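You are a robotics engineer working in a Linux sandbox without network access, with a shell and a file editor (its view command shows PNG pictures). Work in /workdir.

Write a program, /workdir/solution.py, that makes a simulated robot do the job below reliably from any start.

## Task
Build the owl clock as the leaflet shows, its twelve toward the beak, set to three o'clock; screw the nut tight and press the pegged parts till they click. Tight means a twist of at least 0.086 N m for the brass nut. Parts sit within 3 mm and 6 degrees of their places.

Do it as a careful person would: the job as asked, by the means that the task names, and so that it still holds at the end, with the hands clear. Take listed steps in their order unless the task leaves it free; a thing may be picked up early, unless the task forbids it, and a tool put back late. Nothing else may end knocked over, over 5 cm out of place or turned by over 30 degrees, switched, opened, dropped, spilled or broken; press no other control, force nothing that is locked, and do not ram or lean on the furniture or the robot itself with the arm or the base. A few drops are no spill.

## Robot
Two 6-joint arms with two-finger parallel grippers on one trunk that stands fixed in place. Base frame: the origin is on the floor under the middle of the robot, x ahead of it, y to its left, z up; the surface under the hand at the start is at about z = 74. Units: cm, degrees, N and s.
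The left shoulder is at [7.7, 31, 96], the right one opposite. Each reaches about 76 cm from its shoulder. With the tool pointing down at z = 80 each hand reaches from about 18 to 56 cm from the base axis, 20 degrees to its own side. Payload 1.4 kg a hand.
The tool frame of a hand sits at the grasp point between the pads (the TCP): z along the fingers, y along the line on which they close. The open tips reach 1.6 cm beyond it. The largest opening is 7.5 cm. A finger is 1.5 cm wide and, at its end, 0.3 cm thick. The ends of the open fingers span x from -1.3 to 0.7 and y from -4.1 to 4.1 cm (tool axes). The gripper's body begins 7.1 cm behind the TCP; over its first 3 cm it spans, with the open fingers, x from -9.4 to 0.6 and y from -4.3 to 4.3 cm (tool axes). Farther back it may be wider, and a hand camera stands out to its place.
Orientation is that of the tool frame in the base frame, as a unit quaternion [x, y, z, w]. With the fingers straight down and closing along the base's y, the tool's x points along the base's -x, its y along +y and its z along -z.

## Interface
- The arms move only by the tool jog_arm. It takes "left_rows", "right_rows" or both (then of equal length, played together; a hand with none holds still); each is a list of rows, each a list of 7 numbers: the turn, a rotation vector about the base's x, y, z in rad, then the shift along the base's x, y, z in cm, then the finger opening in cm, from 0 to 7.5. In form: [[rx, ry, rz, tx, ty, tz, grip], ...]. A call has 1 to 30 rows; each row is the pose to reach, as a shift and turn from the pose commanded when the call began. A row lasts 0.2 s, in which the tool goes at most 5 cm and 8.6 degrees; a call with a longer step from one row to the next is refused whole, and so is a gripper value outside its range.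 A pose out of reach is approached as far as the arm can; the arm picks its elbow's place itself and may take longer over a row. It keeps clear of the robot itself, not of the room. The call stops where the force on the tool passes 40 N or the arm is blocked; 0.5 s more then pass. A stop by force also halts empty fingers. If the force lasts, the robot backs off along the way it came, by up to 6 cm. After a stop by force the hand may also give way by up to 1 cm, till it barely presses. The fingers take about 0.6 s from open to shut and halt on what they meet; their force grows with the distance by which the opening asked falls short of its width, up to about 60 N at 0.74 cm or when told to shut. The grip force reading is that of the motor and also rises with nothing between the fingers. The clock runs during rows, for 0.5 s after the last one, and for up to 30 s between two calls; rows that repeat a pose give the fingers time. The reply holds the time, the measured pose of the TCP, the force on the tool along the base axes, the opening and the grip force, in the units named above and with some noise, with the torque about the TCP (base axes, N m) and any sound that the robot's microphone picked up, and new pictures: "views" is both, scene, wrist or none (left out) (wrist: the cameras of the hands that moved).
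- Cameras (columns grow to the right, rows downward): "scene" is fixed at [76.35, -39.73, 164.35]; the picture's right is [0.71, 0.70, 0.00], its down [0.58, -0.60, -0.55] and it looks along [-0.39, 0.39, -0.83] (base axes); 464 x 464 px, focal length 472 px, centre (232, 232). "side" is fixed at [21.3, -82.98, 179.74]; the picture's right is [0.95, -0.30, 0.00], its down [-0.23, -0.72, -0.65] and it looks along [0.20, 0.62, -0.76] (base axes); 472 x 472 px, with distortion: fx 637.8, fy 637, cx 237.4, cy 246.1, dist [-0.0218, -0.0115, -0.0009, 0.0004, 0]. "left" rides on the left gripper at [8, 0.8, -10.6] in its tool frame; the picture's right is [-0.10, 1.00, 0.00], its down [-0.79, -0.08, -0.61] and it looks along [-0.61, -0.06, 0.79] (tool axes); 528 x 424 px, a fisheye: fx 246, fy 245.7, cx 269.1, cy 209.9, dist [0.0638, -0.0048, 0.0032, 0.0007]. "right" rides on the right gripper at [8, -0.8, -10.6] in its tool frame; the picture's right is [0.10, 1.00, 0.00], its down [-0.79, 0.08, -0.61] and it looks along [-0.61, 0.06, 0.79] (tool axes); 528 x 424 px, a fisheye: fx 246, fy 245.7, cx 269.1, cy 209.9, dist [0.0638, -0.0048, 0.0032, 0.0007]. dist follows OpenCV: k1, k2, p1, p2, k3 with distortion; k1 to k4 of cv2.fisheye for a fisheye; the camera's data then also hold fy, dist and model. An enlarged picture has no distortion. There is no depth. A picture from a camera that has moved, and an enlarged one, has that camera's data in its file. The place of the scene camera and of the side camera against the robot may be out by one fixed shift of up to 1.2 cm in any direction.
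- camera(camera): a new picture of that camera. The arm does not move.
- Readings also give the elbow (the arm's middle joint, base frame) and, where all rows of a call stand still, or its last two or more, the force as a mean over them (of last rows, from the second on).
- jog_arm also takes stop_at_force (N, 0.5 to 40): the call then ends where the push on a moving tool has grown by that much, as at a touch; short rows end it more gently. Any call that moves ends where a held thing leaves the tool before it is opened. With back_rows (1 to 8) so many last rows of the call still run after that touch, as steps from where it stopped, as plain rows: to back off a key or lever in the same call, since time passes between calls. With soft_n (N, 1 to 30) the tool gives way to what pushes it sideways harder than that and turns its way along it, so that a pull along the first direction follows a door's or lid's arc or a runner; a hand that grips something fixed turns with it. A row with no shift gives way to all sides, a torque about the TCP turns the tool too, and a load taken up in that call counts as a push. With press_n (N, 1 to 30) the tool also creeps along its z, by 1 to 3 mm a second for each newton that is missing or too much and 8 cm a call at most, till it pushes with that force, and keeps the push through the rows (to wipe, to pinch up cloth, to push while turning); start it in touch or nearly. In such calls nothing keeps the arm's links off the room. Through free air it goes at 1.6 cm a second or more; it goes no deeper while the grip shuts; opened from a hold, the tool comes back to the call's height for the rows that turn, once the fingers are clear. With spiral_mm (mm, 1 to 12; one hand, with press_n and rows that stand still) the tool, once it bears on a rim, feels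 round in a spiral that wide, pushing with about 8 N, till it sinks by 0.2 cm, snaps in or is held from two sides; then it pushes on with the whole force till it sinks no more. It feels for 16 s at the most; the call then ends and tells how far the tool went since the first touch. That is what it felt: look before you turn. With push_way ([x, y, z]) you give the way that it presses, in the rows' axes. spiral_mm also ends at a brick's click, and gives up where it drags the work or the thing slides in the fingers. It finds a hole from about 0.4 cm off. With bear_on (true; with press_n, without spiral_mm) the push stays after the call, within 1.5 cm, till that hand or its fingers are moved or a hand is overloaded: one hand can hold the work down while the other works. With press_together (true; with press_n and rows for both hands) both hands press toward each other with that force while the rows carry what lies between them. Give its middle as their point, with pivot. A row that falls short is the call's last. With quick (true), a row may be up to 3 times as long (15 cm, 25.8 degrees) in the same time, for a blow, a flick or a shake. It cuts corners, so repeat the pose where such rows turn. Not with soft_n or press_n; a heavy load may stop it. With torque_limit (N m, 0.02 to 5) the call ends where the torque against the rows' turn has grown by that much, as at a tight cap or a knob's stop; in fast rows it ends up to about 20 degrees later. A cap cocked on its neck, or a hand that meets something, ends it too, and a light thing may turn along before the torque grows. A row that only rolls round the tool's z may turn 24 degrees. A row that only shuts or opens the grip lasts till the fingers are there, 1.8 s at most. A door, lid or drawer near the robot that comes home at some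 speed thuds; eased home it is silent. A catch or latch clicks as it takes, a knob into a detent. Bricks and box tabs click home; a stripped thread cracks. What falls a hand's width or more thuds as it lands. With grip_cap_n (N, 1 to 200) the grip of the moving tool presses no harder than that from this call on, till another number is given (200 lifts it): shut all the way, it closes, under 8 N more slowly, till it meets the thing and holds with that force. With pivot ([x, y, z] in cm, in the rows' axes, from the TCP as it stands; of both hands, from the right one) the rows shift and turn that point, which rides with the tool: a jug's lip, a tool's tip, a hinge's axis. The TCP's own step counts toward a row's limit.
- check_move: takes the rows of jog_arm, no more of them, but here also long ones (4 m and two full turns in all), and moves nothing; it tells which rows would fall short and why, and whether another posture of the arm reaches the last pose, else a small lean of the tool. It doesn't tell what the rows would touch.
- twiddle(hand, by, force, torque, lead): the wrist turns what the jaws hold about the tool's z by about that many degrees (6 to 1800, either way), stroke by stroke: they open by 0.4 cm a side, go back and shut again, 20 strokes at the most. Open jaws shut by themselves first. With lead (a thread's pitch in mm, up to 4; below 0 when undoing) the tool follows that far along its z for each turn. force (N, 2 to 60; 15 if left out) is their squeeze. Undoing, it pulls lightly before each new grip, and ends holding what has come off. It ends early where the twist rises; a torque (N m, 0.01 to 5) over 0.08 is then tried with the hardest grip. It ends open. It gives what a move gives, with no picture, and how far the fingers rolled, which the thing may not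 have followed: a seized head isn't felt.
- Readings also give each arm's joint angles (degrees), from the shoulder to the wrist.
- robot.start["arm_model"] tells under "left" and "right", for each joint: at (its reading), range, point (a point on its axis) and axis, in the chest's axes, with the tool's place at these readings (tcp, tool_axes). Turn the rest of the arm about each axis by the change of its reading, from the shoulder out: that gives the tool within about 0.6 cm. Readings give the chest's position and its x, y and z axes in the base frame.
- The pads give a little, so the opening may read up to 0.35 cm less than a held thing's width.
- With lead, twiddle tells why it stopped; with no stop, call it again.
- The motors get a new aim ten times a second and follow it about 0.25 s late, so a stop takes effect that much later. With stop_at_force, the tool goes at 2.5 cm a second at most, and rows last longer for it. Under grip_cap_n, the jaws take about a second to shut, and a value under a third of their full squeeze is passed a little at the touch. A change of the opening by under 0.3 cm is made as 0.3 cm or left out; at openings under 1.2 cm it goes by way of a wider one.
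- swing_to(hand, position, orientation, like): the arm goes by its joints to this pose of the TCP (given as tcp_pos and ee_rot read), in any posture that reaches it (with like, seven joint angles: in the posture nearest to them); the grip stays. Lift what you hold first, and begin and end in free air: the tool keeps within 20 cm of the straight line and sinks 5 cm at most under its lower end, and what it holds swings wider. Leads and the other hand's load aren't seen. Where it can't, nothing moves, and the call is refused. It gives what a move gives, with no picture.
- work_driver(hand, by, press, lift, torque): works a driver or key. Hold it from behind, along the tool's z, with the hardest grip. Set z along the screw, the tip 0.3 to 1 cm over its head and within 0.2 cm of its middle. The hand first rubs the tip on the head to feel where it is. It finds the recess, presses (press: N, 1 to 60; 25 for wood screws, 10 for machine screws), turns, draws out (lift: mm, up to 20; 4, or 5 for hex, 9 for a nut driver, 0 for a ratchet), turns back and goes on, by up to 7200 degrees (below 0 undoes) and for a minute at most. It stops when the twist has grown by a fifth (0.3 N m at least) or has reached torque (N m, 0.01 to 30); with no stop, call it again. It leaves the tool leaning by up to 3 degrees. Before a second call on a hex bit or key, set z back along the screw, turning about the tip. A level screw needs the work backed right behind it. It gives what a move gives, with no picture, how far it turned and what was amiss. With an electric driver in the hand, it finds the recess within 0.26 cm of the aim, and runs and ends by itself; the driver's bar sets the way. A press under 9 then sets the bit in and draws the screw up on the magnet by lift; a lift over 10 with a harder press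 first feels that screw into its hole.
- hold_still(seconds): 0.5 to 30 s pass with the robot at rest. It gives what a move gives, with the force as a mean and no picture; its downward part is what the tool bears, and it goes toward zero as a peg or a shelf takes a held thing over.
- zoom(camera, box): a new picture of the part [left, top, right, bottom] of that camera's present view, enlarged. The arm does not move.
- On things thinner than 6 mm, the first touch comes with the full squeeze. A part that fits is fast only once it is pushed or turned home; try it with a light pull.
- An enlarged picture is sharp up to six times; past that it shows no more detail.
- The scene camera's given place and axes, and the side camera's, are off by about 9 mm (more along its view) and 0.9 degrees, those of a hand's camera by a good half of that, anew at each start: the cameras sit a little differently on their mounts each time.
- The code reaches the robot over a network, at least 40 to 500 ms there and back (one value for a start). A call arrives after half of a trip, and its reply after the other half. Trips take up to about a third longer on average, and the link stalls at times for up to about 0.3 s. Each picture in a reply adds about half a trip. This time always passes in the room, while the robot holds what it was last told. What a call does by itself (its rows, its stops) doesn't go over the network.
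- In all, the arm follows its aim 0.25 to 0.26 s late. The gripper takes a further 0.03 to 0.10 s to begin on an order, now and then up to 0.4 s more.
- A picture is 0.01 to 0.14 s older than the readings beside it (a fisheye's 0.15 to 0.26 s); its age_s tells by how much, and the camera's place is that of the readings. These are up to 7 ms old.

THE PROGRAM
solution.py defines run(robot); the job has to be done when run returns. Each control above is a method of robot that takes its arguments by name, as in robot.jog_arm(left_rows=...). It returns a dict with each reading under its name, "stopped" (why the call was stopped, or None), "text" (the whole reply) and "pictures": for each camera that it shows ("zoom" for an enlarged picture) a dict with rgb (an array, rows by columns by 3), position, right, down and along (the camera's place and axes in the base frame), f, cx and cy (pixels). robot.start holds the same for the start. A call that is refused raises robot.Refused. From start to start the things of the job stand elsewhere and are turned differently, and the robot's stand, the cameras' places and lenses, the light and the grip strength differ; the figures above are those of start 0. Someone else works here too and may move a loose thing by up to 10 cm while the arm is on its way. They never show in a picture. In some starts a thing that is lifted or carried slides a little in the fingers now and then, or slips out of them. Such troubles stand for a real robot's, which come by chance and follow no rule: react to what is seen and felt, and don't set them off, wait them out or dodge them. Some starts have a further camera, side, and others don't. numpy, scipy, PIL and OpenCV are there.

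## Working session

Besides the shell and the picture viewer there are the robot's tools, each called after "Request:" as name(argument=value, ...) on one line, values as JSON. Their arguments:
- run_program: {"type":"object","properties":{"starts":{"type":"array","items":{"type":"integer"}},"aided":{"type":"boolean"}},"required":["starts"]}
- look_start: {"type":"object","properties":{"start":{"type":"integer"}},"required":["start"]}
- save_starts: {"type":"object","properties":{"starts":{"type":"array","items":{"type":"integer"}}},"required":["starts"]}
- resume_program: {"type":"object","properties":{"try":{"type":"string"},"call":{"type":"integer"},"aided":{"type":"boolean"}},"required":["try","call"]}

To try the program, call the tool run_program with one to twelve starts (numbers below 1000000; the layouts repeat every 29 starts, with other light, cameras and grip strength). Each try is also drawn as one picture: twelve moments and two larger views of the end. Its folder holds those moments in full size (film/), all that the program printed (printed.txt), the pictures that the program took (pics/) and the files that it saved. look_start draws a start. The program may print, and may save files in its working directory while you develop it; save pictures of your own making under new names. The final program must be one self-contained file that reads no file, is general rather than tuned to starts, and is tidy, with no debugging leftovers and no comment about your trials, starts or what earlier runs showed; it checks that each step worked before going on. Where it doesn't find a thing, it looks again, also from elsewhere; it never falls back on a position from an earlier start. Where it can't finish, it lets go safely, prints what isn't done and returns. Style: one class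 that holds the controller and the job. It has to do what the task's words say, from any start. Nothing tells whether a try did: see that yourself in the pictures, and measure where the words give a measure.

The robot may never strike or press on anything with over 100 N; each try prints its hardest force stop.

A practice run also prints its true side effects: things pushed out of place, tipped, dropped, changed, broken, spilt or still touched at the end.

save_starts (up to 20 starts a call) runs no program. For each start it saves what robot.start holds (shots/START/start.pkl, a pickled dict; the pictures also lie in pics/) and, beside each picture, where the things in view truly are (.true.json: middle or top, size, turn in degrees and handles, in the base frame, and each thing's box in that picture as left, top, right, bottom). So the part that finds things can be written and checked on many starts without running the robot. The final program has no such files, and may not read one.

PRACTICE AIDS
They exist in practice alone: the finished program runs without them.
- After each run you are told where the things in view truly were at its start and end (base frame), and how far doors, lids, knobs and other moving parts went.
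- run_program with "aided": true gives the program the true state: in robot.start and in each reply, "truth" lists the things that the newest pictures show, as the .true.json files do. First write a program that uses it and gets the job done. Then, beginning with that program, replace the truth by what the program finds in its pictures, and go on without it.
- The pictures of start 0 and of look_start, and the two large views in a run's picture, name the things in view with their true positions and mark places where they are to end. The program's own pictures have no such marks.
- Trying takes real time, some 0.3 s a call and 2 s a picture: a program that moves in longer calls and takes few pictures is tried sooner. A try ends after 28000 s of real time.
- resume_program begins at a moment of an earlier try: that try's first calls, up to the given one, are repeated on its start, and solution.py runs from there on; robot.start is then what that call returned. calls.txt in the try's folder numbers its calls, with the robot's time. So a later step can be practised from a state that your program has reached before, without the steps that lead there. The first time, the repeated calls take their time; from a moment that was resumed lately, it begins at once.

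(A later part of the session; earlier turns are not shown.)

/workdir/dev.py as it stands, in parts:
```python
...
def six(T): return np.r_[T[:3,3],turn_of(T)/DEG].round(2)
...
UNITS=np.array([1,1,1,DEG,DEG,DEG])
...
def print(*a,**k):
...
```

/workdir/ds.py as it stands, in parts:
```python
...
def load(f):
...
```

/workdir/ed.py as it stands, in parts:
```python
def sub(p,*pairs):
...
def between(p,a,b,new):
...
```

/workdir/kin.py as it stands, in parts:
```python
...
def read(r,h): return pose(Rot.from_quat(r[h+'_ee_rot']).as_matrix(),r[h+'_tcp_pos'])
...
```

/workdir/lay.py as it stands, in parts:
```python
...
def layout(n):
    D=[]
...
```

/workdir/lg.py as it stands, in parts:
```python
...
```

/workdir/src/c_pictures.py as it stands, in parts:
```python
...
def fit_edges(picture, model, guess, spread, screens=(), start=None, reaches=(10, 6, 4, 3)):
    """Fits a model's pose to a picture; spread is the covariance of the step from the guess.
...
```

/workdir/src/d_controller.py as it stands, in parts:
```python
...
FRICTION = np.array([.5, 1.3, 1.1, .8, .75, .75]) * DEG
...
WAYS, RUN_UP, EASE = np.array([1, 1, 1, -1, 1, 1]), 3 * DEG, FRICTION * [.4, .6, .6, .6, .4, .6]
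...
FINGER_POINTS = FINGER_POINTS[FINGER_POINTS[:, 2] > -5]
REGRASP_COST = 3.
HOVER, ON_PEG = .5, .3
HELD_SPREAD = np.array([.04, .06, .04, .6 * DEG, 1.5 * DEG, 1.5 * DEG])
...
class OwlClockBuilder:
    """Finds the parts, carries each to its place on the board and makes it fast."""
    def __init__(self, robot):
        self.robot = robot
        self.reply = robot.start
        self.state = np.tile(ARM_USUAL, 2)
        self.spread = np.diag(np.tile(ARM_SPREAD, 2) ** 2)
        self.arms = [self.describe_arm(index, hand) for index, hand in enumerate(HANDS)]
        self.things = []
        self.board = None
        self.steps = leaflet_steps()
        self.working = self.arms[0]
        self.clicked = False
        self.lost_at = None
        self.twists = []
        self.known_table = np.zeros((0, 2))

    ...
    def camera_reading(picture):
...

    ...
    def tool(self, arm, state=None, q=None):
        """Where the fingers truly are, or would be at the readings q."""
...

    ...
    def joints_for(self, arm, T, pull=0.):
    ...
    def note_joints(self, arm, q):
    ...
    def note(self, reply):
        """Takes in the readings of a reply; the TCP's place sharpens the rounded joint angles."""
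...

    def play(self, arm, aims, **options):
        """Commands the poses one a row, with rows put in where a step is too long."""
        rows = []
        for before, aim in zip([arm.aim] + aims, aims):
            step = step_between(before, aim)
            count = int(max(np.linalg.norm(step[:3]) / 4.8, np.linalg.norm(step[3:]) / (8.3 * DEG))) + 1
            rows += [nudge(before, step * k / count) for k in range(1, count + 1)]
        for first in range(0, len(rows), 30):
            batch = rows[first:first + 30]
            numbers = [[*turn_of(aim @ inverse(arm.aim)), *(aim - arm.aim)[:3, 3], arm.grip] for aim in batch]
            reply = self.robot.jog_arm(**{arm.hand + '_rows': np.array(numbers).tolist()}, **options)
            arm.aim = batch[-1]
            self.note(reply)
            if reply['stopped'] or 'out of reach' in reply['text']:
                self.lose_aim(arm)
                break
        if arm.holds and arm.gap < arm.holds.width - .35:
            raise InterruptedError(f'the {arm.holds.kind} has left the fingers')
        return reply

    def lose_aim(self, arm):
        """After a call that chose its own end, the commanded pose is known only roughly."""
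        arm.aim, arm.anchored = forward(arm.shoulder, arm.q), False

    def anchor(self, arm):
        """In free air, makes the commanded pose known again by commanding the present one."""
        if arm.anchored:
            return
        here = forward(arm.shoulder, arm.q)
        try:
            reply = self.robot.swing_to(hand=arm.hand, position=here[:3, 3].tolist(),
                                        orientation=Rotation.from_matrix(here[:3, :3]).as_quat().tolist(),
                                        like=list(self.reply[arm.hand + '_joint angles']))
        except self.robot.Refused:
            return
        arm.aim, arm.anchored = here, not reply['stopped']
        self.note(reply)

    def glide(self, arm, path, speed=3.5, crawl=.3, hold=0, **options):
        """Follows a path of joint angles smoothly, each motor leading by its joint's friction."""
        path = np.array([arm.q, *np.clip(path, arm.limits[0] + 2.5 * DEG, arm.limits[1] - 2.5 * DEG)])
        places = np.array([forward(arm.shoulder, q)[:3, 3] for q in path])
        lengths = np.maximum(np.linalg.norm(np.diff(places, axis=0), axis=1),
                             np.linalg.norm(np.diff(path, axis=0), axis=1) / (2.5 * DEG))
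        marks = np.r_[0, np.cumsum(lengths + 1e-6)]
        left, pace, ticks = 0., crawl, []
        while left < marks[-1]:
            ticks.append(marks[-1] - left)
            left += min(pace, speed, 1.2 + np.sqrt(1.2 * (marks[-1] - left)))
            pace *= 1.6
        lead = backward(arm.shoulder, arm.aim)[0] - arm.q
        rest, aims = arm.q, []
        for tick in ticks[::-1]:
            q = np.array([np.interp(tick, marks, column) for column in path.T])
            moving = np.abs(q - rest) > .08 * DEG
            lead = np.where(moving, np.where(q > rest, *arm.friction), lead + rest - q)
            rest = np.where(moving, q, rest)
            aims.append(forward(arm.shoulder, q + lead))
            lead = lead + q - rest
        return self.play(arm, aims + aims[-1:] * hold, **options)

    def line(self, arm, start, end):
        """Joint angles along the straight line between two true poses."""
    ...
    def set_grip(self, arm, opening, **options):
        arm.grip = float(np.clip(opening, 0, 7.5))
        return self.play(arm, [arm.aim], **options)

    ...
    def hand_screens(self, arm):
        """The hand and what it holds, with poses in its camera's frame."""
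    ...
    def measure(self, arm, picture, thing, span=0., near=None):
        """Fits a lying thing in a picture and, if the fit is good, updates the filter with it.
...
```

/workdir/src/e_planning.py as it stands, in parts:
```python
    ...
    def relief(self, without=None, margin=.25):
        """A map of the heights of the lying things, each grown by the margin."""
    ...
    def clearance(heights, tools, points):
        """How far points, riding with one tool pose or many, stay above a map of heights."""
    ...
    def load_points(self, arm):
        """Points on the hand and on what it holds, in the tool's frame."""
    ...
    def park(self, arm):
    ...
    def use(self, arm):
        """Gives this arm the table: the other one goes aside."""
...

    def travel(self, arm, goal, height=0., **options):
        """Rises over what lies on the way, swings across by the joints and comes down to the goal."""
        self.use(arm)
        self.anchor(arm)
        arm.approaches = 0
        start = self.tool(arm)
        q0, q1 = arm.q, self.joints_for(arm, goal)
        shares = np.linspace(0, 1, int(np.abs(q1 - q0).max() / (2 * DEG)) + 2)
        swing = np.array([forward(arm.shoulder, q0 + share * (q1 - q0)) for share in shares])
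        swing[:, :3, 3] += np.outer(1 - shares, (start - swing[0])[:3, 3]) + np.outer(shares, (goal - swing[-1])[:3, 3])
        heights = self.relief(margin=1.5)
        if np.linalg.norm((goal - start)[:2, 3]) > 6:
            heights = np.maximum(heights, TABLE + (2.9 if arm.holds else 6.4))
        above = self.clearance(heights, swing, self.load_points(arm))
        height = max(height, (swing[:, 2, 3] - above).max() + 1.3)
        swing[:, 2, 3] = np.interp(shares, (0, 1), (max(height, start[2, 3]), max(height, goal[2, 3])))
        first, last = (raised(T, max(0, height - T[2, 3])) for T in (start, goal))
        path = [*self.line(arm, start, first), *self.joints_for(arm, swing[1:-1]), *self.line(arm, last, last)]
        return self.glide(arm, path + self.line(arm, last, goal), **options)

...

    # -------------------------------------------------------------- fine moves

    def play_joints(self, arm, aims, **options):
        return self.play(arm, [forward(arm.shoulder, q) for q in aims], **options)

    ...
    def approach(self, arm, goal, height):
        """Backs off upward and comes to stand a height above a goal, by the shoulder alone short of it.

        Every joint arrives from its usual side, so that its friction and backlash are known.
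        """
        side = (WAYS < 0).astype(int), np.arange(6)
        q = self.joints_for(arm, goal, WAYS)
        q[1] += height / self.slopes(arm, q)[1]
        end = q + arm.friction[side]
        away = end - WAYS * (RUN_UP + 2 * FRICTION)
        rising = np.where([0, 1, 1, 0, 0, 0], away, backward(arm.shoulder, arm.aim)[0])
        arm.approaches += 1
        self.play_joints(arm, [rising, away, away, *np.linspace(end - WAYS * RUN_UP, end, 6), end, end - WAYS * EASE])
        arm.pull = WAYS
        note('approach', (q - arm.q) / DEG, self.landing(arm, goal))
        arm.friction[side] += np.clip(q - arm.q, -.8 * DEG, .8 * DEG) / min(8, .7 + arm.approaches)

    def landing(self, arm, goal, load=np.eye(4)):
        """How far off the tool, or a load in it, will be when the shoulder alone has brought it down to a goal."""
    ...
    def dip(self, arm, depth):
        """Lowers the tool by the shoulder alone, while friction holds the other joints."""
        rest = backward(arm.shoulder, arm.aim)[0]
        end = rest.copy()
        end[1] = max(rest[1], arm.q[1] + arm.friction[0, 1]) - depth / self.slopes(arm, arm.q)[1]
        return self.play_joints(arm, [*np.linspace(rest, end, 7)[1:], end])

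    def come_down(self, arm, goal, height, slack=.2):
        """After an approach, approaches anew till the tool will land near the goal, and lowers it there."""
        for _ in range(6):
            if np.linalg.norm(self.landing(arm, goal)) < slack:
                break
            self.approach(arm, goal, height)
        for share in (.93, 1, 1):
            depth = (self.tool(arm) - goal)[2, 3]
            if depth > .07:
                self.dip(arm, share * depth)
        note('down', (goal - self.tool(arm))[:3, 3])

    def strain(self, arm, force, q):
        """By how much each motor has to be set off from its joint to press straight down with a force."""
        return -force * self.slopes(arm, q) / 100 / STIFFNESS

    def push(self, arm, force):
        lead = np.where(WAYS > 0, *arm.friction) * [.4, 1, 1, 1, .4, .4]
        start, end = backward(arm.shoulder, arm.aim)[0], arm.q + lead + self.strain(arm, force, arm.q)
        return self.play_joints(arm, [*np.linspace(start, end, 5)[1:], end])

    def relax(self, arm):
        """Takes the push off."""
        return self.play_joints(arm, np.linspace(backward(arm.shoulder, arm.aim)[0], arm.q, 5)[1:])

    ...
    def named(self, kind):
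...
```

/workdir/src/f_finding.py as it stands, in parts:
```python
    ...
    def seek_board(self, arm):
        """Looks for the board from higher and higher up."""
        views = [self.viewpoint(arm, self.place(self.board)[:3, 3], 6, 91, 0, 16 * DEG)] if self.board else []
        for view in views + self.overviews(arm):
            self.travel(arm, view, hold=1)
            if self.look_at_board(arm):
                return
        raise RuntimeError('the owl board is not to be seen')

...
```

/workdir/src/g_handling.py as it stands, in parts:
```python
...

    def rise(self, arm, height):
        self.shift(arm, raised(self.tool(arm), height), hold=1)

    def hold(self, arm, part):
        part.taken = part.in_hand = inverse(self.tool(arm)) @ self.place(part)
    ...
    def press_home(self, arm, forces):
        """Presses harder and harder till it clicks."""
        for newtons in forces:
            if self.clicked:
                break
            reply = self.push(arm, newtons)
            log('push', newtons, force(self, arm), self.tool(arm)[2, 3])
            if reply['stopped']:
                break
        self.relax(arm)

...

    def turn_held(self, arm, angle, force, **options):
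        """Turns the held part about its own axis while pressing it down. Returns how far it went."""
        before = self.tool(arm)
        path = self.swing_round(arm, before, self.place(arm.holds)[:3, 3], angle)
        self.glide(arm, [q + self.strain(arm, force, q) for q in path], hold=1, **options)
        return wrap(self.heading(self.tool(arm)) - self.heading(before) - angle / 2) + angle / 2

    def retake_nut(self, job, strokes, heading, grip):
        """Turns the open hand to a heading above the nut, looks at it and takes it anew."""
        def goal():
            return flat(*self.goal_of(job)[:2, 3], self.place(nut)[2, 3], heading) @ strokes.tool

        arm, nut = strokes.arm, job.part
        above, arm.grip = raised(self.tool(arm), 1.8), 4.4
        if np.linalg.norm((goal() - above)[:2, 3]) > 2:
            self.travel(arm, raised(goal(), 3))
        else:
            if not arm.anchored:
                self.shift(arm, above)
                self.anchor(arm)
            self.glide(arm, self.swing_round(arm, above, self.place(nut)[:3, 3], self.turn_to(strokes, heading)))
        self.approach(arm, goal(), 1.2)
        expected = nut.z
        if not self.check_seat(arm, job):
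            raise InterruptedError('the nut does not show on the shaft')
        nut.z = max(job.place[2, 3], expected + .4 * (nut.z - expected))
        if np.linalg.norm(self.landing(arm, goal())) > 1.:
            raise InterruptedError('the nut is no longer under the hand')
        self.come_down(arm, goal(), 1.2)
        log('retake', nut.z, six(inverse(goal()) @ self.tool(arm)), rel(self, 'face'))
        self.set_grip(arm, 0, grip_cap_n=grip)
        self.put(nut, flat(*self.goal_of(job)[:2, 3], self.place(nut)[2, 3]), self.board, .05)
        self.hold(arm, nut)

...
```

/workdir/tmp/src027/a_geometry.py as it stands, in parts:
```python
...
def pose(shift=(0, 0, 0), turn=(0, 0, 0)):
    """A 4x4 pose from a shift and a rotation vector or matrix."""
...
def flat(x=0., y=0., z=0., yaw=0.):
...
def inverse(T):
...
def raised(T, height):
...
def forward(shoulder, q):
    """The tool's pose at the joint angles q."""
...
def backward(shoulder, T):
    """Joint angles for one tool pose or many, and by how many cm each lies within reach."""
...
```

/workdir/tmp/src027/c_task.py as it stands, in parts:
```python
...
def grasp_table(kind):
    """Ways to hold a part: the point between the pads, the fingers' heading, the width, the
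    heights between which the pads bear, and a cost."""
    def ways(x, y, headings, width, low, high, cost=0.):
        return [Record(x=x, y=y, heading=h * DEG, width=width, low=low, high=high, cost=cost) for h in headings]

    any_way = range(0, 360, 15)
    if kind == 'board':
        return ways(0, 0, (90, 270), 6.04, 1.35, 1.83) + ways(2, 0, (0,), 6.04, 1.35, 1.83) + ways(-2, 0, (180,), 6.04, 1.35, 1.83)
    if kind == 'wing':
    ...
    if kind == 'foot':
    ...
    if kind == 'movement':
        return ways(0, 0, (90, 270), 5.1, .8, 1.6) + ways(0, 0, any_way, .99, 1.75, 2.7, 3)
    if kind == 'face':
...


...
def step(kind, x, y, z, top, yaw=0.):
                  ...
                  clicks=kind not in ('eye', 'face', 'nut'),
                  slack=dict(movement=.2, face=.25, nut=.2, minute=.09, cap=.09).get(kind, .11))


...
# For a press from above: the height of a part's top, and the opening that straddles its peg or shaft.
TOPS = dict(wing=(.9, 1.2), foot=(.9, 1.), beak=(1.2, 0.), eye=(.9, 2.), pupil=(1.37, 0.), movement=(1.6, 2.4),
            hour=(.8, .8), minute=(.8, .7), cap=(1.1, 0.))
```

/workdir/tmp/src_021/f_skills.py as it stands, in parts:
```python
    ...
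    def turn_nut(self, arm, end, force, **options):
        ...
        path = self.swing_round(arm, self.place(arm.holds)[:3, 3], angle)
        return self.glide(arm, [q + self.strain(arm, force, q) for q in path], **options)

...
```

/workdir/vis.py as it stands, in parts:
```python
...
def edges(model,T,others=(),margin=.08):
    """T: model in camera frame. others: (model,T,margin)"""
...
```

```bash
cd /workdir && cat ds.py | head -30; cat > t11.py <<'EOF'
"face yaw through the nut phase, from the fisheye pictures"
from ds import *
run=sys.argv[1]
d,start,n0=pickle.load(open(f'runs/{run}/step11.pkl','rb'));n1=n0
d,start,n0=pickle.load(open(f'runs/{run}/step10.pkl','rb'))
j=OwlClockBuilder.__new__(OwlClockBuilder);vars(j).update(d)
for t in j.things:t.model=SHAFT_ABOVE_FACE if t.kind=='movement' else MODELS[t.kind]
calls=[l.split() for l in open(f'runs/{run}/calls.txt') if l[0].isdigit()]
shots=[int(c[0]) for c in calls if c[-1] in('zoom','camera')]
files=sorted([f for f in glob.glob(f'runs/{run}/pics/*.json') if int(os.path.basename(f).split('_')[0])>0],key=lambda f:int(os.path.basename(f).split('_')[0]))
print(len(shots),len(files));face=j.named('face')[0];nut=j.named('nut')[0]
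for n,f in zip(shots,files):
    if n0-4<=n<=n1+60 and ('left' in os.path.basename(f) or 'right' in os.path.basename(f)):
        p=load(f);arm=j.arms['right' in os.path.basename(f)];arm.gap=4.4
        j.note_joints(arm,backward(arm.shoulder,j.camera_reading(p)@inverse(arm.given_mount))[0])
        b=j.measure(arm,p,j.board)
        if not b:continue
        guess=b.pose@flat(0,0,2.8);sc=j.hand_screens(arm)+[(MODELS['nut'],b.pose@flat(0,0,3.5),.1)]
        fit=max((fit_edges(p,MODELS['face'],guess,np.diag([.1,.1,.05,.005,.005,.1])**2,sc,guess@flat(yaw=a*DEG),(4,3)) for a in(-8,-4,0,4)),key=lambda f:f.good[f.edges.body==2].sum())
        print(n,round(b.score,2),round(fit.score,2),fit.good[fit.edges.body==2].sum(),(fit.step/UNITS).round(2))
EOF
python3 t11.py 028_start12; python3 t11.py 028_start4
```

```text
"""dataset helper: pictures of a run + refit of a kind near its true start pose"""
from dev import *
import json
from lay import layout
def load(f):
    p=json.load(open(f));p['rgb']=np.array(Image.open(f[:-5]+'.png').convert('RGB'));p['smooth']=cv2.GaussianBlur(p['rgb'].astype('f4'),(0,0),.7);return p
def views(run,kind,maxn=6,near=60):
    n=int(run.split('start')[1]);out=[]
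    for t in layout(n):
        if NAMES[t['name']]!=kind:continue
        P=truepose(t)
        for f in sorted(glob.glob(f'runs/{run}/pics/*zoom.json')):
            p=json.load(open(f));C=OwlClockBuilder.camera_reading(p);G=inverse(C)@P
            if G[2,3]<3 or np.linalg.norm(G[:3,3])>near:continue
            u=project(p,G[:3,3]);s=p['f']/G[2,3]
            if np.abs(u-264).max()>60+3*s:continue
            p=load(f);m=MODELS[kind]
            st=search_plane(p,m,G,3.,np.arange(-2,3)*4*DEG)
            fit=_fit(p,m,st,np.diag([.5,.5,1.,.06,.06,1e-3 if kind in ROUND else .15])**2,(),None,(16,10,6,4,3))
            if fit.score>.6:out.append((f,p,fit))
            if len(out)>=maxn:break
    return out
from dev import _fit
250 250
491 0.82 0.9 14 [ 0.08  0.05  0.06  0.03 -0.14 -1.12]
503 0.89 0.87 33 [ 0.08  0.08  0.05 -0.06  0.    0.36]
506 0.89 0.9 34 [ 0.06  0.06  0.05 -0.03 -0.1   0.51]
519 0.93 0.95 32 [ 0.04  0.06  0.05  0.03 -0.1   0.38]
530 0.94 0.95 33 [ 0.04  0.05  0.05  0.01 -0.05  0.32]
542 0.93 0.96 34 [ 0.05  0.06  0.05  0.02 -0.06  0.36]
553 0.95 0.96 33 [ 0.05  0.06  0.06  0.   -0.1   0.45]
565 0.95 0.95 33 [ 0.05  0.07  0.06 -0.02 -0.07  0.38]
576 0.96 0.96 34 [ 0.04  0.08  0.06 -0.05 -0.07  0.44]
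588 0.95 0.96 34 [-0.06  0.09  0.06 -0.   -0.11 -2.87]
600 0.96 0.95 33 [-0.06  0.08  0.05  0.   -0.06 -2.92]
612 0.96 0.95 33 [-0.04  0.08  0.05  0.01 -0.06 -4.53]
639 0.8 0.91 35 [-0.05  0.08  0.02  0.05  0.02 -4.08]
642 0.76 0.89 35 [-0.08  0.05  0.03  0.12 -0.06 -4.09]
660 0.9 0.94 34 [-0.02  0.04  0.02  0.   -0.02 -4.99]
[0]   surprise board 43.64 [ 0.13 -0.05  0.22  0.01 -0.21 -0.07]
669 0.74 0.9 34 [-0.02  0.06  0.06 -0.09 -0.14 -5.18]
681 0.87 0.87 32 [-0.03  0.1   0.04 -0.05 -0.02 -4.2 ]
[0]   surprise board 76.87 [ 0.22  0.29  0.01  0.06 -0.04  0.32]
684 0.88 0.76 3 [-0.05  0.08  0.04  0.02 -0.08 -4.74]
326 326
676 0.77 0.9 30 [ 0.07  0.01  0.08  0.11 -0.12  0.14]
688 0.78 0.87 30 [ 0.06  0.    0.08  0.01 -0.12  0.01]
691 0.86 0.87 32 [ 0.04  0.01  0.08  0.   -0.22 -0.16]
702 0.95 0.96 26 [ 0.04 -0.    0.08  0.11 -0.12  0.18]
713 0.95 0.98 26 [ 0.05 -0.    0.08  0.16 -0.08  0.31]
723 0.94 0.97 24 [ 0.05 -0.01  0.07  0.13 -0.06  0.15]
733 0.96 0.98 24 [ 0.06 -0.02  0.07  0.16  0.05  0.23]
742 0.95 0.98 26 [ 0.04 -0.01  0.08  0.15 -0.08  0.24]
752 0.94 0.98 25 [ 0.04 -0.01  0.08  0.1  -0.11  0.05]
[0]   surprise board 135.04 [ 0.25  0.01  0.2   0.1  -0.15  0.12]
761 0.82 0.98 30 [-0.07  0.05  0.11  0.15 -0.18  0.21]
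[0]   surprise board 74.01 [-0.25  0.08 -0.21 -0.1   0.21  0.11]
771 0.98 0.97 25 [-0.07  0.01  0.04  0.16  0.06  0.19]
[0]   surprise board 53.04 [ 0.13 -0.23  0.03  0.05 -0.11 -0.18]
783 0.94 0.97 26 [-0.09  0.05  0.08  0.15 -0.12 -1.86]
792 0.93 0.98 26 [-0.07  0.06  0.1   0.06 -0.11 -3.1 ]
[0]   surprise board 72.41 [-0.22  0.09 -0.11 -0.04  0.14  0.1 ]
802 0.95 0.98 25 [-0.06  0.02  0.06  0.09  0.03 -3.06]
812 0.94 0.98 23 [ 0.07  0.05  0.09  0.1  -0.1  -3.15]
823 0.92 0.98 23 [-0.06 -0.01  0.07  0.14 -0.07 -4.32]
833 0.94 0.97 24 [-0.07  0.03  0.07  0.11 -0.06 -5.42]
852 0.92 0.96 22 [-0.05  0.04  0.07  0.14 -0.05 -6.88]
878 0.93 0.86 30 [-0.04  0.01  0.04  0.1  -0.1  -7.22]
881 0.82 0.87 31 [-0.07  0.04  0.05  0.05 -0.15 -7.52]
[0]   surprise board 57.02 [ 0.15  0.22  0.19  0.05 -0.28  0.27]
890 0.71 0.87 31 [-0.08  0.05  0.08 -0.02 -0.2  -7.61]
903 0.84 0.84 22 [-0.04  0.07  0.08  0.01  0.04 -6.5 ]
[0]   surprise board 44.99 [ 0.09  0.3  -0.    0.07 -0.02  0.26]
906 0.87 0.77 10 [ -0.06   0.06   0.08   0.02   0.05 -12.29]
[0]   surprise board 37.31 [-0.03 -0.19 -0.03  0.06  0.02 -0.2 ]
914 0.84 0.75 2 [-0.05  0.08  0.08 -0.05  0.02 -7.86]
924 0.81 0.83 15 [-0.05  0.09  0.1   0.01  0.01 -6.4 ]
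```

```bash
cd /workdir && python3 lg.py 028_start9 520 610 | cut -c1-190; grep -h "push" runs/02[78]_start*/log.txt | wc -l; for r in runs/027_start* runs/028_start*; do echo $r; awk '/plan /{k=$3} /push /{last=$3} /heard: snap/{snap=1} /DONE/{printf "%s:%s%s ",k,last,(snap?"*":""); last="";snap=0}END{print ""}' $r/log.txt; done
```

```text
[520] push 6 [4.2 -0.9 13.3] 78.98
[521] push 12 [3.9 -1.3 18.8] 78.94
[522] push 17 [1.9 0.4 23.7] 78.8
[523] push 22 [5.7 -1.9 29.9] 78.69
[524] push 26 [6. -2.1 32.7] 78.36
[525] jog_arm stopped in row 5 (left hand): the arm was blocked (hand on something outside)
[525] push 30 [0.8 0.3 3.4] 79.0
[529] seat movement 0.45 [-0.12 -0.08 0.35 2.34 0.02 -1.76] 0.17 [([-0.09, -0.35, 1.2, 0.0], 7)]
[533] seat movement 0.29 [-0.02 -0.05 0.14 0.44 0.74 -3.22] 0.17 [([0.03, 0.04, 1.2, 0.0], 7)]
[536] seat movement 0.56 [0.01 0.02 0. 0.43 0.53 -0.01] 0.17 [([0.03, 0.04, 1.2, 0.0], 7)]
[549] push 6 [3.6 -1.4 13.4] 78.96
[550] push 12 [2. -0.3 18.9] 78.92
[551] push 17 [3.2 -0.5 23.9] 78.79
[552] push 22 [4.2 -1. 29.1] 78.57
[553] push 26 [2.5 -0.7 32.8] 78.31
[554] jog_arm stopped in row 5 (left hand): the arm was blocked (hand on something outside)
[554] push 30 [1. -0.2 3.2] 78.98
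[558] seat movement 0.37 [-0.07 -0.08 0.33 1.41 -0.22 -2.94] 0.17 [([-0.09, -0.45, 1.2, 0.0], 9)]
[562] seat movement 0.24 [-0.03 0.01 0.05 -0.58 0.52 -3.87] 0.17 [([0.04, 0.14, 1.2, 0.0], 7)]
[565] seat movement 0.43 [-0.08 -0.01 0.05 0.66 0.53 0.09] 0.17 [([0.04, 0.14, 1.2, 0.0], 7)]
[565] PRINT Trying again: the movement is not on its peg.
[568] blob [38.14 6.47] 15.3 True movement 0.91 False [37.74 6.8 75.62 5.83 -4.96 -87.08]
[568] tab [7.07 3.51 6.15 2. ]
[568] plan movement right 8.0 0.09 [37.75 6.79 -87.08] False
[572] tab [11.38 0.78 5.73 0.74]
[577] gripped at [0.22 -0.17 0.2 0.42 -0.17 -0.61] gap 5.14 5.1
[580] lifted [-0.02 0.15 0.23 -0.38 0.35 -0.79] [-0.01 0.15 0.23 -1.09 0.43 -0.72] 0.85
[591] dip movement 0 3 [-0.05 0.13] 0.01 0.05
[597] dip movement 1 1 [-0.02 -0.12] 0.16 0.21
[603] dip movement 2 1 [0.05 0.02] -0.58 -0.56
[606] SLID movement [-0.11 -0. -0.64 -0.14 -1.91 0.9 ] 0.3 0.81
[609] dip movement 3 1 [0.13 -0.04] 0.12 0.44
241
runs/027_start3
wing:9* wing:9* foot:13* foot:13* beak:17* eye: eye: pupil:9* pupil:9* movement:17* face: nut: hour:12* minute:13* cap:13* 
runs/027_start4
wing:* wing:21* foot:17* foot:13* beak:9* eye: eye: pupil:13* pupil:9* 
runs/027_start7
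wing:17* wing:13* foot:9* foot:17* beak:9* eye: eye: pupil:13* pupil:9* movement:17* face: nut: hour:9* minute:9* cap:13* 
runs/027_start9
wing:9* 
runs/028_start11
wing:13* wing:9* foot:25* foot:17* beak:9* eye: eye: 
runs/028_start12
wing:* wing:17* foot:17* foot:13* beak:9* eye: eye: pupil:13* pupil:13* movement:17* face: nut: hour:12* minute:9* cap:17* 
runs/028_start4
wing:17* wing:21* foot:17* foot:17* beak:9* eye: eye: pupil:13* pupil:9* movement:25* face: nut: hour:5* minute:9* cap:17* 
runs/028_start9
wing:13* wing:13* foot:13* foot:13* beak:5* eye: eye: pupil:13* pupil:9* movement:13* face: nut: hour:12* minute:5* cap:17* 
```

```bash
cd /workdir && cat > t12.py <<'EOF'
from dev import *
d,start,n0=pickle.load(open('runs/028_start11/step6.pkl','rb'))
j=OwlClockBuilder.__new__(OwlClockBuilder);vars(j).update(d)
arm=j.arms[0];print(arm.q/DEG,six(j.tool(arm)),arm.anchored,arm.limits/DEG,arm.friction/DEG)
def play(arm,aims,**k):
    for a in [arm.aim]+aims[:8]:q,s=backward(arm.shoulder,a);print(q/DEG,round(s,2),six(a))
j.play=play;j.park(arm)
import json
for t in json.load(open('shots/11/pics/000_scene.true.json')):print({k:v for k,v in t.items() if k in('name','size')})
EOF
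python3 t12.py; grep -h "OOR" runs/02[5678]_start*/log.txt | grep -v "other arm" | cut -c1-170
```

```text
[23.503 73.36  26.299 63.191 92.954  5.467] [ 56.44   8.34  81.01  20.92 161.77  -3.66] True [[-148.  -88.    2.  -88.    2. -118.]
 [ 173.  118.  175.   88.  178.  118.]] [[ 0.279  1.365  0.995  0.8    0.846  0.725]
 [-0.5   -1.3   -1.1   -1.042 -0.75  -0.75 ]]
[23.178 71.639 28.054 62.501 92.268  5.632] 0.4 [ 57.02   8.41  81.88  24.24 160.34  -3.21]
[23.178 75.945 21.17  66.784 92.268  5.632] 0.11 [ 56.76   8.51  81.03  24.53 161.98  -2.62]
[23.178 76.732 16.324 70.817 92.268  5.632] 0.0 [ 56.61   8.58  82.44  24.53 161.95  -2.63]
[23.178 70.182 16.324 74.709 92.268  5.632] 0.0 [ 56.22   8.75  88.27  24.07 159.4   -3.54]
[20.999 68.551 16.324 76.872 94.613  1.79 ] 0.0 [ 56.64  11.85  89.66  25.87 159.12   1.25]
[17.389 67.906 16.324 78.653 94.613  1.298] 0.0 [ 57.04  15.31  90.15  21.75 160.89   2.49]
[14.314 66.911 19.24  79.795 94.613  0.883] 0.06 [ 56.59  18.4   89.65  18.53 164.38   3.91]
[12.609 63.071 26.392 75.179 92.929  0.655] 0.31 [ 57.01  19.41  89.87  16.56 163.57   1.62]
[10.621 59.178 33.502 72.59  92.929  0.39 ] 0.76 [ 56.55  21.36  90.04  14.17 164.44   2.15]Traceback (most recent call last):
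  File "/workdir/t12.py", line 9, in <module>
    for t in json.load(open('shots/11/pics/000_scene.true.json')):print({k:v for k,v in t.items() if k in('name','size')})
                                                                                        ^^^^^^^
AttributeError: 'str' object has no attribute 'items'
```

```bash
cd /workdir && python3 lg.py 028_start9 470 519 | cut -c1-190;  awk -F'[][]' '$2>=484 && $2<=505' runs/028_start9/notes.txt | cut -c1-150; python3 lg.py 028_start9 609 625 | cut -c1-190; python3 - <<'EOF'
from lay import layout
for t in layout(11):print({k:v for k,v in t.items() if k in('name','size')})
EOF
grep -h "dip movement" runs/02[5678]_start*/log.txt
```

```text
[474] seat pupil 0.85 [-0.05 -0. 0.06 0.07 -0.12 -0. ] 0.0 ([-3.61, 11.45, 2.1, -176.0], 0)]
[474] DONE 8 pupil 
[474] CHECKPOINT step8
[474] plan movement left 8.0 0.09 [42.13 28.21 -115.14] False
[476] tab [2.74 1.19 0.94 0.92]
[483] gripped at [-0.16 0.03 0.08 -0.11 -0.11 0.16] gap 5.12 5.1
[486] lifted [-0.01 -0.13 0.19 0.11 -0.07 -0.02] [-0.01 -0.14 0.17 -1.03 0.05 -0.05] 0.87
[494] dip movement 0 1 [-0.1 0.02] 0.48 0.48
[496] push 5 [-0.3 -0.9 8. ] 77.5
[497] push 9 [0.8 -1.6 11.7] 77.44
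[498] push 13 [2.2 -0.2 17.1] 77.39
[499] push 17 [1.1 1.4 20.8] 77.37
[500] push 21 [0.2 1.7 25.3] 77.28
[501] push 25 [-0.1 1.7 28.1] 76.96
[507] seat movement 0.88 [0.05 0.02 0.15 0.08 0.09 0.28] 0.02 [([-0.07, -0.05, 1.3, 0.0], 0)]
[489] look [0.89, None] [ 0.01  0.   -0.03 -0.92  0.11 -0.09]
[490] approach [-0.01 -0.01 -0.06 -0.23  0.08 -0.09] [-0.12  0.04]
[492] look [0.79, None] [ 0.02 -0.   -0.02 -1.28  0.03 -0.06]
[493] approach [-0.04 -0.03 -0.08 -0.12  0.05 -0.03] [-0.1   0.01]
[609] dip movement 3 1 [0.13 -0.04] 0.12 0.44
[611] push 5 [2.8 3.5 9.2] 78.15
[612] push 9 [2.9 3.2 12.5] 77.92
[613] jog_arm None | heard: snap
[613] push 13 [2.6 2.5 17.5] 77.71
[618] seat movement 0.81 [0. -0.04 0.19 -0.15 -0.05 -0.24] -0.09 [([-0.07, -0.05, 1.2, 0.0], 0)]
[618] DONE 9 movement 
[618] CHECKPOINT step9
[618] plan face left 8.0 0.09 [47.85 54.67 60.83] False
{'name': 'owl board', 'size': [23.6, 28.9, 2.9]}
{'name': 'clock face', 'size': [12.3, 12.3, 1.4]}
{'name': 'eye disc', 'size': [5.2, 4.9, 0.9]}
{'name': 'eye disc', 'size': [5.2, 4.9, 0.9]}
{'name': 'clock movement', 'size': [5.2, 6.6, 5.2]}
{'name': 'brass nut', 'size': [2.4, 2.4, 0.8]}
{'name': 'hour hand', 'size': [4.3, 1.5, 0.8]}
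{'name': 'minute hand', 'size': [1.5, 5.8, 0.8]}
{'name': 'centre cap', 'size': [1.3, 1.3, 1.1]}
{'name': 'owl wing', 'size': [3.6, 9.8, 0.9]}
{'name': 'owl pupil', 'size': [2.4, 2.4, 1.4]}
{'name': 'owl foot', 'size': [3.7, 2.9, 0.9]}
{'name': 'owl wing', 'size': [3.6, 9.8, 0.9]}
{'name': 'owl pupil', 'size': [2.4, 2.4, 1.4]}
{'name': 'owl foot', 'size': [3.7, 2.9, 0.9]}
{'name': 'owl beak', 'size': [2.8, 2.8, 1.2]}
[545] dip movement 0 1 [-0.02  0.02] 0.48 0.48
[760] dip movement 0 0 [ 0.08 -0.08] 0.51 0.51
[455] dip movement 0 0 [-0.03 -0.09] 0.02 0.03
[460] dip movement 1 0 [-0.09  0.02] 0.01 0.01
[466] dip movement 2 1 [0.23 0.01] 0.01 0.04
[471] dip movement 3 0 [-0.02  0.06] -0.02 -0.01
[476] dip movement 4 0 [-0.03  0.  ] -0.0 0.01
[481] dip movement 5 0 [-0.22  0.08] -0.01 0.01
[486] dip movement 6 0 [ 0.18 -0.03] 0.04 0.04
[493] dip movement 7 2 [-0.21 -0.21] -0.02 -0.0
[498] dip movement 8 0 [0.17 0.23] 0.04 0.06
[503] dip movement 9 0 [ 0.17 -0.12] 0.05 0.06
[508] dip movement 10 0 [-0.12  0.24] 0.05 0.06
[513] dip movement 11 0 [ 0.02 -0.25] 0.05 0.05
[540] dip movement 0 1 [-0.09  0.07] -0.03 -0.02
[545] dip movement 1 0 [ 0.04 -0.06] -0.04 -0.02
[550] dip movement 2 0 [0.03 0.02] -0.03 -0.0
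[555] dip movement 3 0 [-0.21 -0.03] -0.0 0.02
[560] dip movement 4 0 [0.27 0.05] 0.0 0.01
[566] dip movement 5 1 [ 0.17 -0.1 ] -0.02 0.0
[571] dip movement 6 0 [0.03 0.16] -0.01 0.01
[577] dip movement 7 1 [-0.16 -0.21] 0.01 0.03
[617] dip movement 0 1 [-0.06  0.06] 0.02 0.04
[623] dip movement 1 1 [ 0.05 -0.01] -0.01 0.04
[628] dip movement 2 0 [0.04 0.04] 0.03 0.05
[632] dip movement 3 0 [-0.05 -0.01] 0.47 0.47
[450] dip movement 0 1 [0.06 0.11] 0.1 0.11
[455] dip movement 1 1 [-0.06 -0.04] 0.47 0.47
[477] dip movement 0 1 [ 0.07 -0.1 ] -0.13 -0.08
[484] dip movement 1 2 [0.07 0.12] 0.21 0.25
[531] dip movement 0 0 [0.   0.05] 0.51 0.51
[452] dip movement 0 2 [0.01 0.06] 0.04 0.08
[458] dip movement 1 2 [-0.07  0.07] 0.44 0.44
[561] dip movement 0 1 [-0.03 -0.08] -0.07 0.24
[566] dip movement 1 0 [-0.    0.08] 0.17 0.28
[571] dip movement 2 0 [-0.01 -0.02] 0.2 0.56
[608] dip movement 0 1 [0.07 0.1 ] 0.46 0.46
[494] dip movement 0 1 [-0.1   0.02] 0.48 0.48
[591] dip movement 0 3 [-0.05  0.13] 0.01 0.05
[597] dip movement 1 1 [-0.02 -0.12] 0.16 0.21
[603] dip movement 2 1 [0.05 0.02] -0.58 -0.56
[609] dip movement 3 1 [ 0.13 -0.04] 0.12 0.44
```

```bash
cd /workdir && for r in runs/027_start3 runs/027_start7 runs/028_start9 runs/028_start12 runs/028_start4; do echo $r; awk '/turned /{printf "%.2f(%d) ",$5,$4} /retake/{printf "| "}END{print ""}' $r/log.txt; done; python3 lg.py 028_start9 770 810 'seat|retake' | cut -c1-150; grep -n "" runs/024*/log.txt | grep -i -E "turn|twist" | head -50 | cut -c1-140
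```

```text
runs/027_start3
0.05(-204) | 0.08(-220) | 0.02(-219) | 0.10(-220) | 0.05(-220) | 0.07(-219) | 0.08(-219) | 0.07(-220) | 0.09(-210) 0.06(-10) | 0.09(-20) 0.07(-15) 0.06(-15) 0.03(-15) 0.04(-15) 0.02(-15) 0.09(-15) 0.05(-15) 0.06(-15) 0.05(-15) 0.06(-15) 0.03(-15) 0.10(-15) 0.20(-15) 0.24(-5) 
runs/027_start7
0.11(-201) | 0.02(-219) | 0.08(-219) | 0.07(-219) | 0.06(-220) | 0.06(-219) | 0.06(-219) | 0.05(-219) | 0.05(-220) | 0.03(-163) 0.05(-15) 0.05(-15) 0.05(-15) 0.08(-13) | 0.05(-15) 0.06(-15) 0.05(-15) 0.06(-15) 0.08(-15) 0.10(-15) 0.03(-15) 0.06(-15) 0.09(-15) 0.08(-15) 0.25(-15) 0.24(-5) 
runs/028_start9
0.08(-209) | 0.10(-220) | 0.06(-220) | 0.05(-220) | 0.03(-220) | 0.06(-220) | 0.08(-219) | 0.05(-220) | 0.09(-219) | 0.06(-60) 0.04(-15) 0.10(-15) 0.07(-15) 0.09(-15) 0.10(-15) 0.11(-15) 0.10(-15) 0.07(-15) 0.18(-15) 0.20(-15) 0.15(-5) 0.18(-14) | 0.26(-15) 0.30(-5) 
runs/028_start12
0.09(-206) | 0.06(-220) | 0.12(-220) | 0.06(-220) | 0.11(-220) | 0.08(-220) | 0.07(-219) | 0.11(-219) | 0.11(-219) | 0.06(-114) 0.07(-15) 0.11(-15) 0.09(-15) 0.04(-15) 0.11(-15) 0.32(-15) 0.39(-5) 
runs/028_start4
0.10(-107) | 0.08(-144) | 0.07(-144) | 0.08(-144) | 0.09(-144) | 0.08(-144) | 0.09(-144) | 0.08(-144) | 0.14(-145) | 0.12(-145) | 0.11(-144) | 0.14(-144) | 0.08(-144) | 0.14(-145) | 0.09(-78) 0.13(-15) 0.10(-15) 0.10(-15) 0.11(-15) 0.09(-8) | 0.11(-15) 0.09(-15) 0.11(-15) 0.11(-15) 0.10(-15) 0.34(-15) 0.30(-5) 
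[776] seat nut 0.88 [-0.01 0.01 0.01 -0.16 -0.02 0. ] 0.08 [([-0.1, 0.05, 3.3, 8.0], 0)]
[778] retake 3.29 [-0.03 -0.09 0.21 0.03 -0.09 0.18] 
[799] seat nut 0.87 [-0.01 0.01 0.01 -0.24 0.01 -0. ] 0.03 [([-0.1, 0.05, 3.2, 165.0], 0)]
[802] retake 3.23 [0.05 0.17 0.08 0.03 0. 0.22] grep: runs/024*/log.txt: No such file or directory
```

```bash
cd /workdir && rm -rf tmp/src028 && cp -r src tmp/src028
python3 - <<'EOF'
from ed import *
D='src/d_controller.py';E='src/e_planning.py';F='src/f_finding.py';G='src/g_handling.py';H='src/h_job.py';T='src/c_task.py'
sub(D,("REGRASP_COST = 3.\n","LEAST_ELBOW = ELBOW_BEND + 12 * DEG\nREGRASP_COST = 3.\n"),
 ("        self.clicked = False\n","        self.clicked = False\n        self.cut_short = False\n        self.knocks = 0\n"),
 ("""            if reply['stopped'] or 'out of reach' in reply['text']:
                self.lose_aim(arm)
                break
        if arm.holds and arm.gap < arm.holds.width - .35:
            raise InterruptedError(f'the {arm.holds.kind} has left the fingers')
        return reply

    def lose_aim(self, arm):
        \"\"\"After a call that chose its own end, the commanded pose is known only roughly.\"\"\"
        arm.aim, arm.anchored = forward(arm.shoulder, arm.q), False
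""","""            self.cut_short = bool(reply['stopped']) or 'out of reach' in reply['text']
            if self.cut_short:
                arm.aim, arm.anchored = forward(arm.shoulder, arm.q), False
                break
        if arm.holds and arm.gap < arm.holds.width - .35:
            raise InterruptedError(f'the {arm.holds.kind} has left the fingers')
        if reply['stopped'] and not pressing:
            self.knocks += 'force' in reply['stopped']
            raise (RuntimeError if self.knocks > 2 else InterruptedError)('the hand was stopped on its way')
"""),
 ("def play(self, arm, aims, **options):","def play(self, arm, aims, pressing=False, **options):"),
 ('''"""In free air, makes the commanded pose known again by commanding the present one."""''','''"""After a call that ended early, makes the commanded pose known again by commanding the present one."""'''),
 ("def glide(self, arm, path, speed=3.5, crawl=.3, hold=0, **options):","def glide(self, arm, path, speed=3.5):"),
 ("""        path = np.array([arm.q, *np.clip(path, arm.limits[0] + 2.5 * DEG, arm.limits[1] - 2.5 * DEG)])
""","""        path = np.array(path)
        path += np.outer(np.maximum(0, LEAST_ELBOW - path[:, 2]), [0, -.5, 1, -.5, 0, 0])
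        path = np.array([arm.q, *np.clip(path, arm.limits[0] + 2.5 * DEG, arm.limits[1] - 2.5 * DEG)])
"""),
 ("0., crawl, []","0., .3, []"),
 ("return self.play(arm, aims + aims[-1:] * hold, **options)","self.play(arm, aims + aims[-1:])"),
 ("return self.play(arm, [arm.aim], **options)","self.play(arm, [arm.aim], **options)"),
)
between(E,"    def travel(","    # -------------------------------------------------------------- fine moves",'''    def route(self, arm, goal, height):
        """The joints' path that rises over what lies on the way, swings across and comes down to the goal."""
        start = self.tool(arm)
        q0, q1 = arm.q, self.joints_for(arm, goal)
        shares = np.linspace(0, 1, int(np.abs(q1 - q0).max() / (2 * DEG)) + 2)
        swing = np.array([forward(arm.shoulder, q0 + share * (q1 - q0)) for share in shares])
        swing[:, :3, 3] += np.outer(1 - shares, (start - swing[0])[:3, 3]) + np.outer(shares, (goal - swing[-1])[:3, 3])
        heights = self.relief(margin=1.5)
        if np.linalg.norm((goal - start)[:2, 3]) > 6:
            heights = np.maximum(heights, TABLE + (2.9 if arm.holds else 6.4))
        above = self.clearance(heights, swing, self.load_points(arm))
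        height = max(height, (swing[:, 2, 3] - above).max() + 1.3)
        swing[:, 2, 3] = np.interp(shares, (0, 1), (max(height, start[2, 3]), max(height, goal[2, 3])))
        first, last = (raised(T, max(0, height - T[2, 3])) for T in (start, goal))
        return [*self.line(arm, start, first), *self.joints_for(arm, swing[1:-1]), self.joints_for(arm, last),
                *self.line(arm, last, goal)]

    def travel(self, arm, goal, height=0.):
        """Takes the hand to a goal. Where the arm falls short, it draws in and sets out anew."""
        self.use(arm)
        arm.approaches = 0
        for _ in range(3):
            self.anchor(arm)
            self.glide(arm, self.route(arm, goal, height))
            if not self.cut_short:
                return
            self.anchor(arm)
            self.glide(arm, [arm.q + np.array([0, -14, 12, 2, 0, 0]) * DEG])
        raise InterruptedError('the arm does not get to where it is needed')

    def shift(self, arm, goal, speed=3.5):
        """Goes straight to the goal."""
        self.glide(arm, self.line(arm, self.tool(arm), goal), speed)

    def rise(self, arm, height):
        self.shift(arm, raised(self.tool(arm), height))

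''')
sub(E,("        return self.play(arm, [forward(arm.shoulder, q) for q in aims], **options)","""        aims = np.clip(aims, arm.limits[0] + 1.5 * DEG, arm.limits[1] - 1.5 * DEG)
        self.play(arm, [forward(arm.shoulder, q) for q in aims], pressing)"""),
 ("def play_joints(self, arm, aims, **options):","def play_joints(self, arm, aims, pressing=False):"),
 ("""        side = (WAYS < 0).astype(int), np.arange(6)
""","""        if not arm.anchored:
            self.rise(arm, 1)
            self.anchor(arm)
        side = (WAYS < 0).astype(int), np.arange(6)
"""),
 ("""        self.play_joints(arm, [rising, away, away, *np.linspace(end - WAYS * RUN_UP, end, 6), end, end - WAYS * EASE])
""","""        rest = end - WAYS * EASE
        self.play_joints(arm, [rising, away, away, *np.linspace(end - WAYS * RUN_UP, end, 6), end, rest, rest])
        if self.cut_short:
            raise InterruptedError('the arm has no room to work')
"""),
 ("""        arm.friction[side] += np.clip(q - arm.q, -.8 * DEG, .8 * DEG) / min(8, .7 + arm.approaches)
""","""        learned = arm.friction[side] + np.clip(q - arm.q, -.8 * DEG, .8 * DEG) / min(8, .7 + arm.approaches)
        arm.friction[side] = np.clip(learned, WAYS * FRICTION - 1.3 * DEG, WAYS * FRICTION + 1.3 * DEG)
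"""),
 ("        return self.play_joints(arm, [*np.linspace(rest, end, 7)[1:], end])","        self.play_joints(arm, [*np.linspace(rest, end, 7)[1:], end])"),
 ("        return self.play_joints(arm, [*np.linspace(start, end, 5)[1:], end])","        self.play_joints(arm, [*np.linspace(start, end, 5)[1:], end], pressing=True)"),
 ("        return self.play_joints(arm, np.linspace(backward(arm.shoulder, arm.aim)[0], arm.q, 5)[1:])","        self.play_joints(arm, np.linspace(backward(arm.shoulder, arm.aim)[0], arm.q, 5)[1:], pressing=True)"),
)
between(E,"    def come_down(","    def strain(",'''    def come_down(self, arm, goal, height, wide=.2, deep=.33):
        """After an approach, lowers the tool to the goal; anew where it would land too wide or has sunk too deep."""
        for attempt in range(9):
            if np.linalg.norm(self.landing(arm, goal)) < wide + .025 * attempt:
                for share in (.9, 1, 1):
                    depth = (self.tool(arm) - goal)[2, 3]
                    if depth > .07:
                        self.dip(arm, share * depth - max(0, depth - 2) / 5)
                note('down', (goal - self.tool(arm))[:3, 3])
                if (goal - self.tool(arm))[2, 3] < deep:
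                    return
            self.approach(arm, goal, height)
        raise InterruptedError('the hand does not settle where it should')

''')
import re
for p in (F,G,H):
    s=open(p).read();s=s.replace(', hold=1','');open(p,'w').write(s)
sub(T,("ways(0, 0, (90, 270), 5.1, .8, 1.6)","ways(0, 0, (90, 270), 5.1, 1.12, 1.6)"),
 ("dict(movement=.2, face","dict(movement=.13, face"),("movement=(1.6, 2.4)","movement=(1.6, 3.4)"),
 ("hour=(.8, .8), minute=(.8, .7)","hour=(.8, .8), minute=(.8, .7)"))
sub(G,("""    def rise(self, arm, height):
        self.shift(arm, raised(self.tool(arm), height))

""",""),
 ("def turn_held(self, arm, angle, force, **options):","def turn_held(self, arm, angle, force, speed):"),
 ("for q in path], **options)","for q in path], speed)"),
 ("""            reply = self.push(arm, newtons)
""","""            self.push(arm, newtons)
"""),("            if reply['stopped']:\n                break\n        self.relax","            if self.cut_short:\n                break\n        self.relax"),
)
EOF
grep -n "hold=\|reply\b" src/[efgh]*.py
```

```text
src/g_handling.py:347:            self.twists.append(self.reply[arm.hand + '_ft_torque'][2])
```

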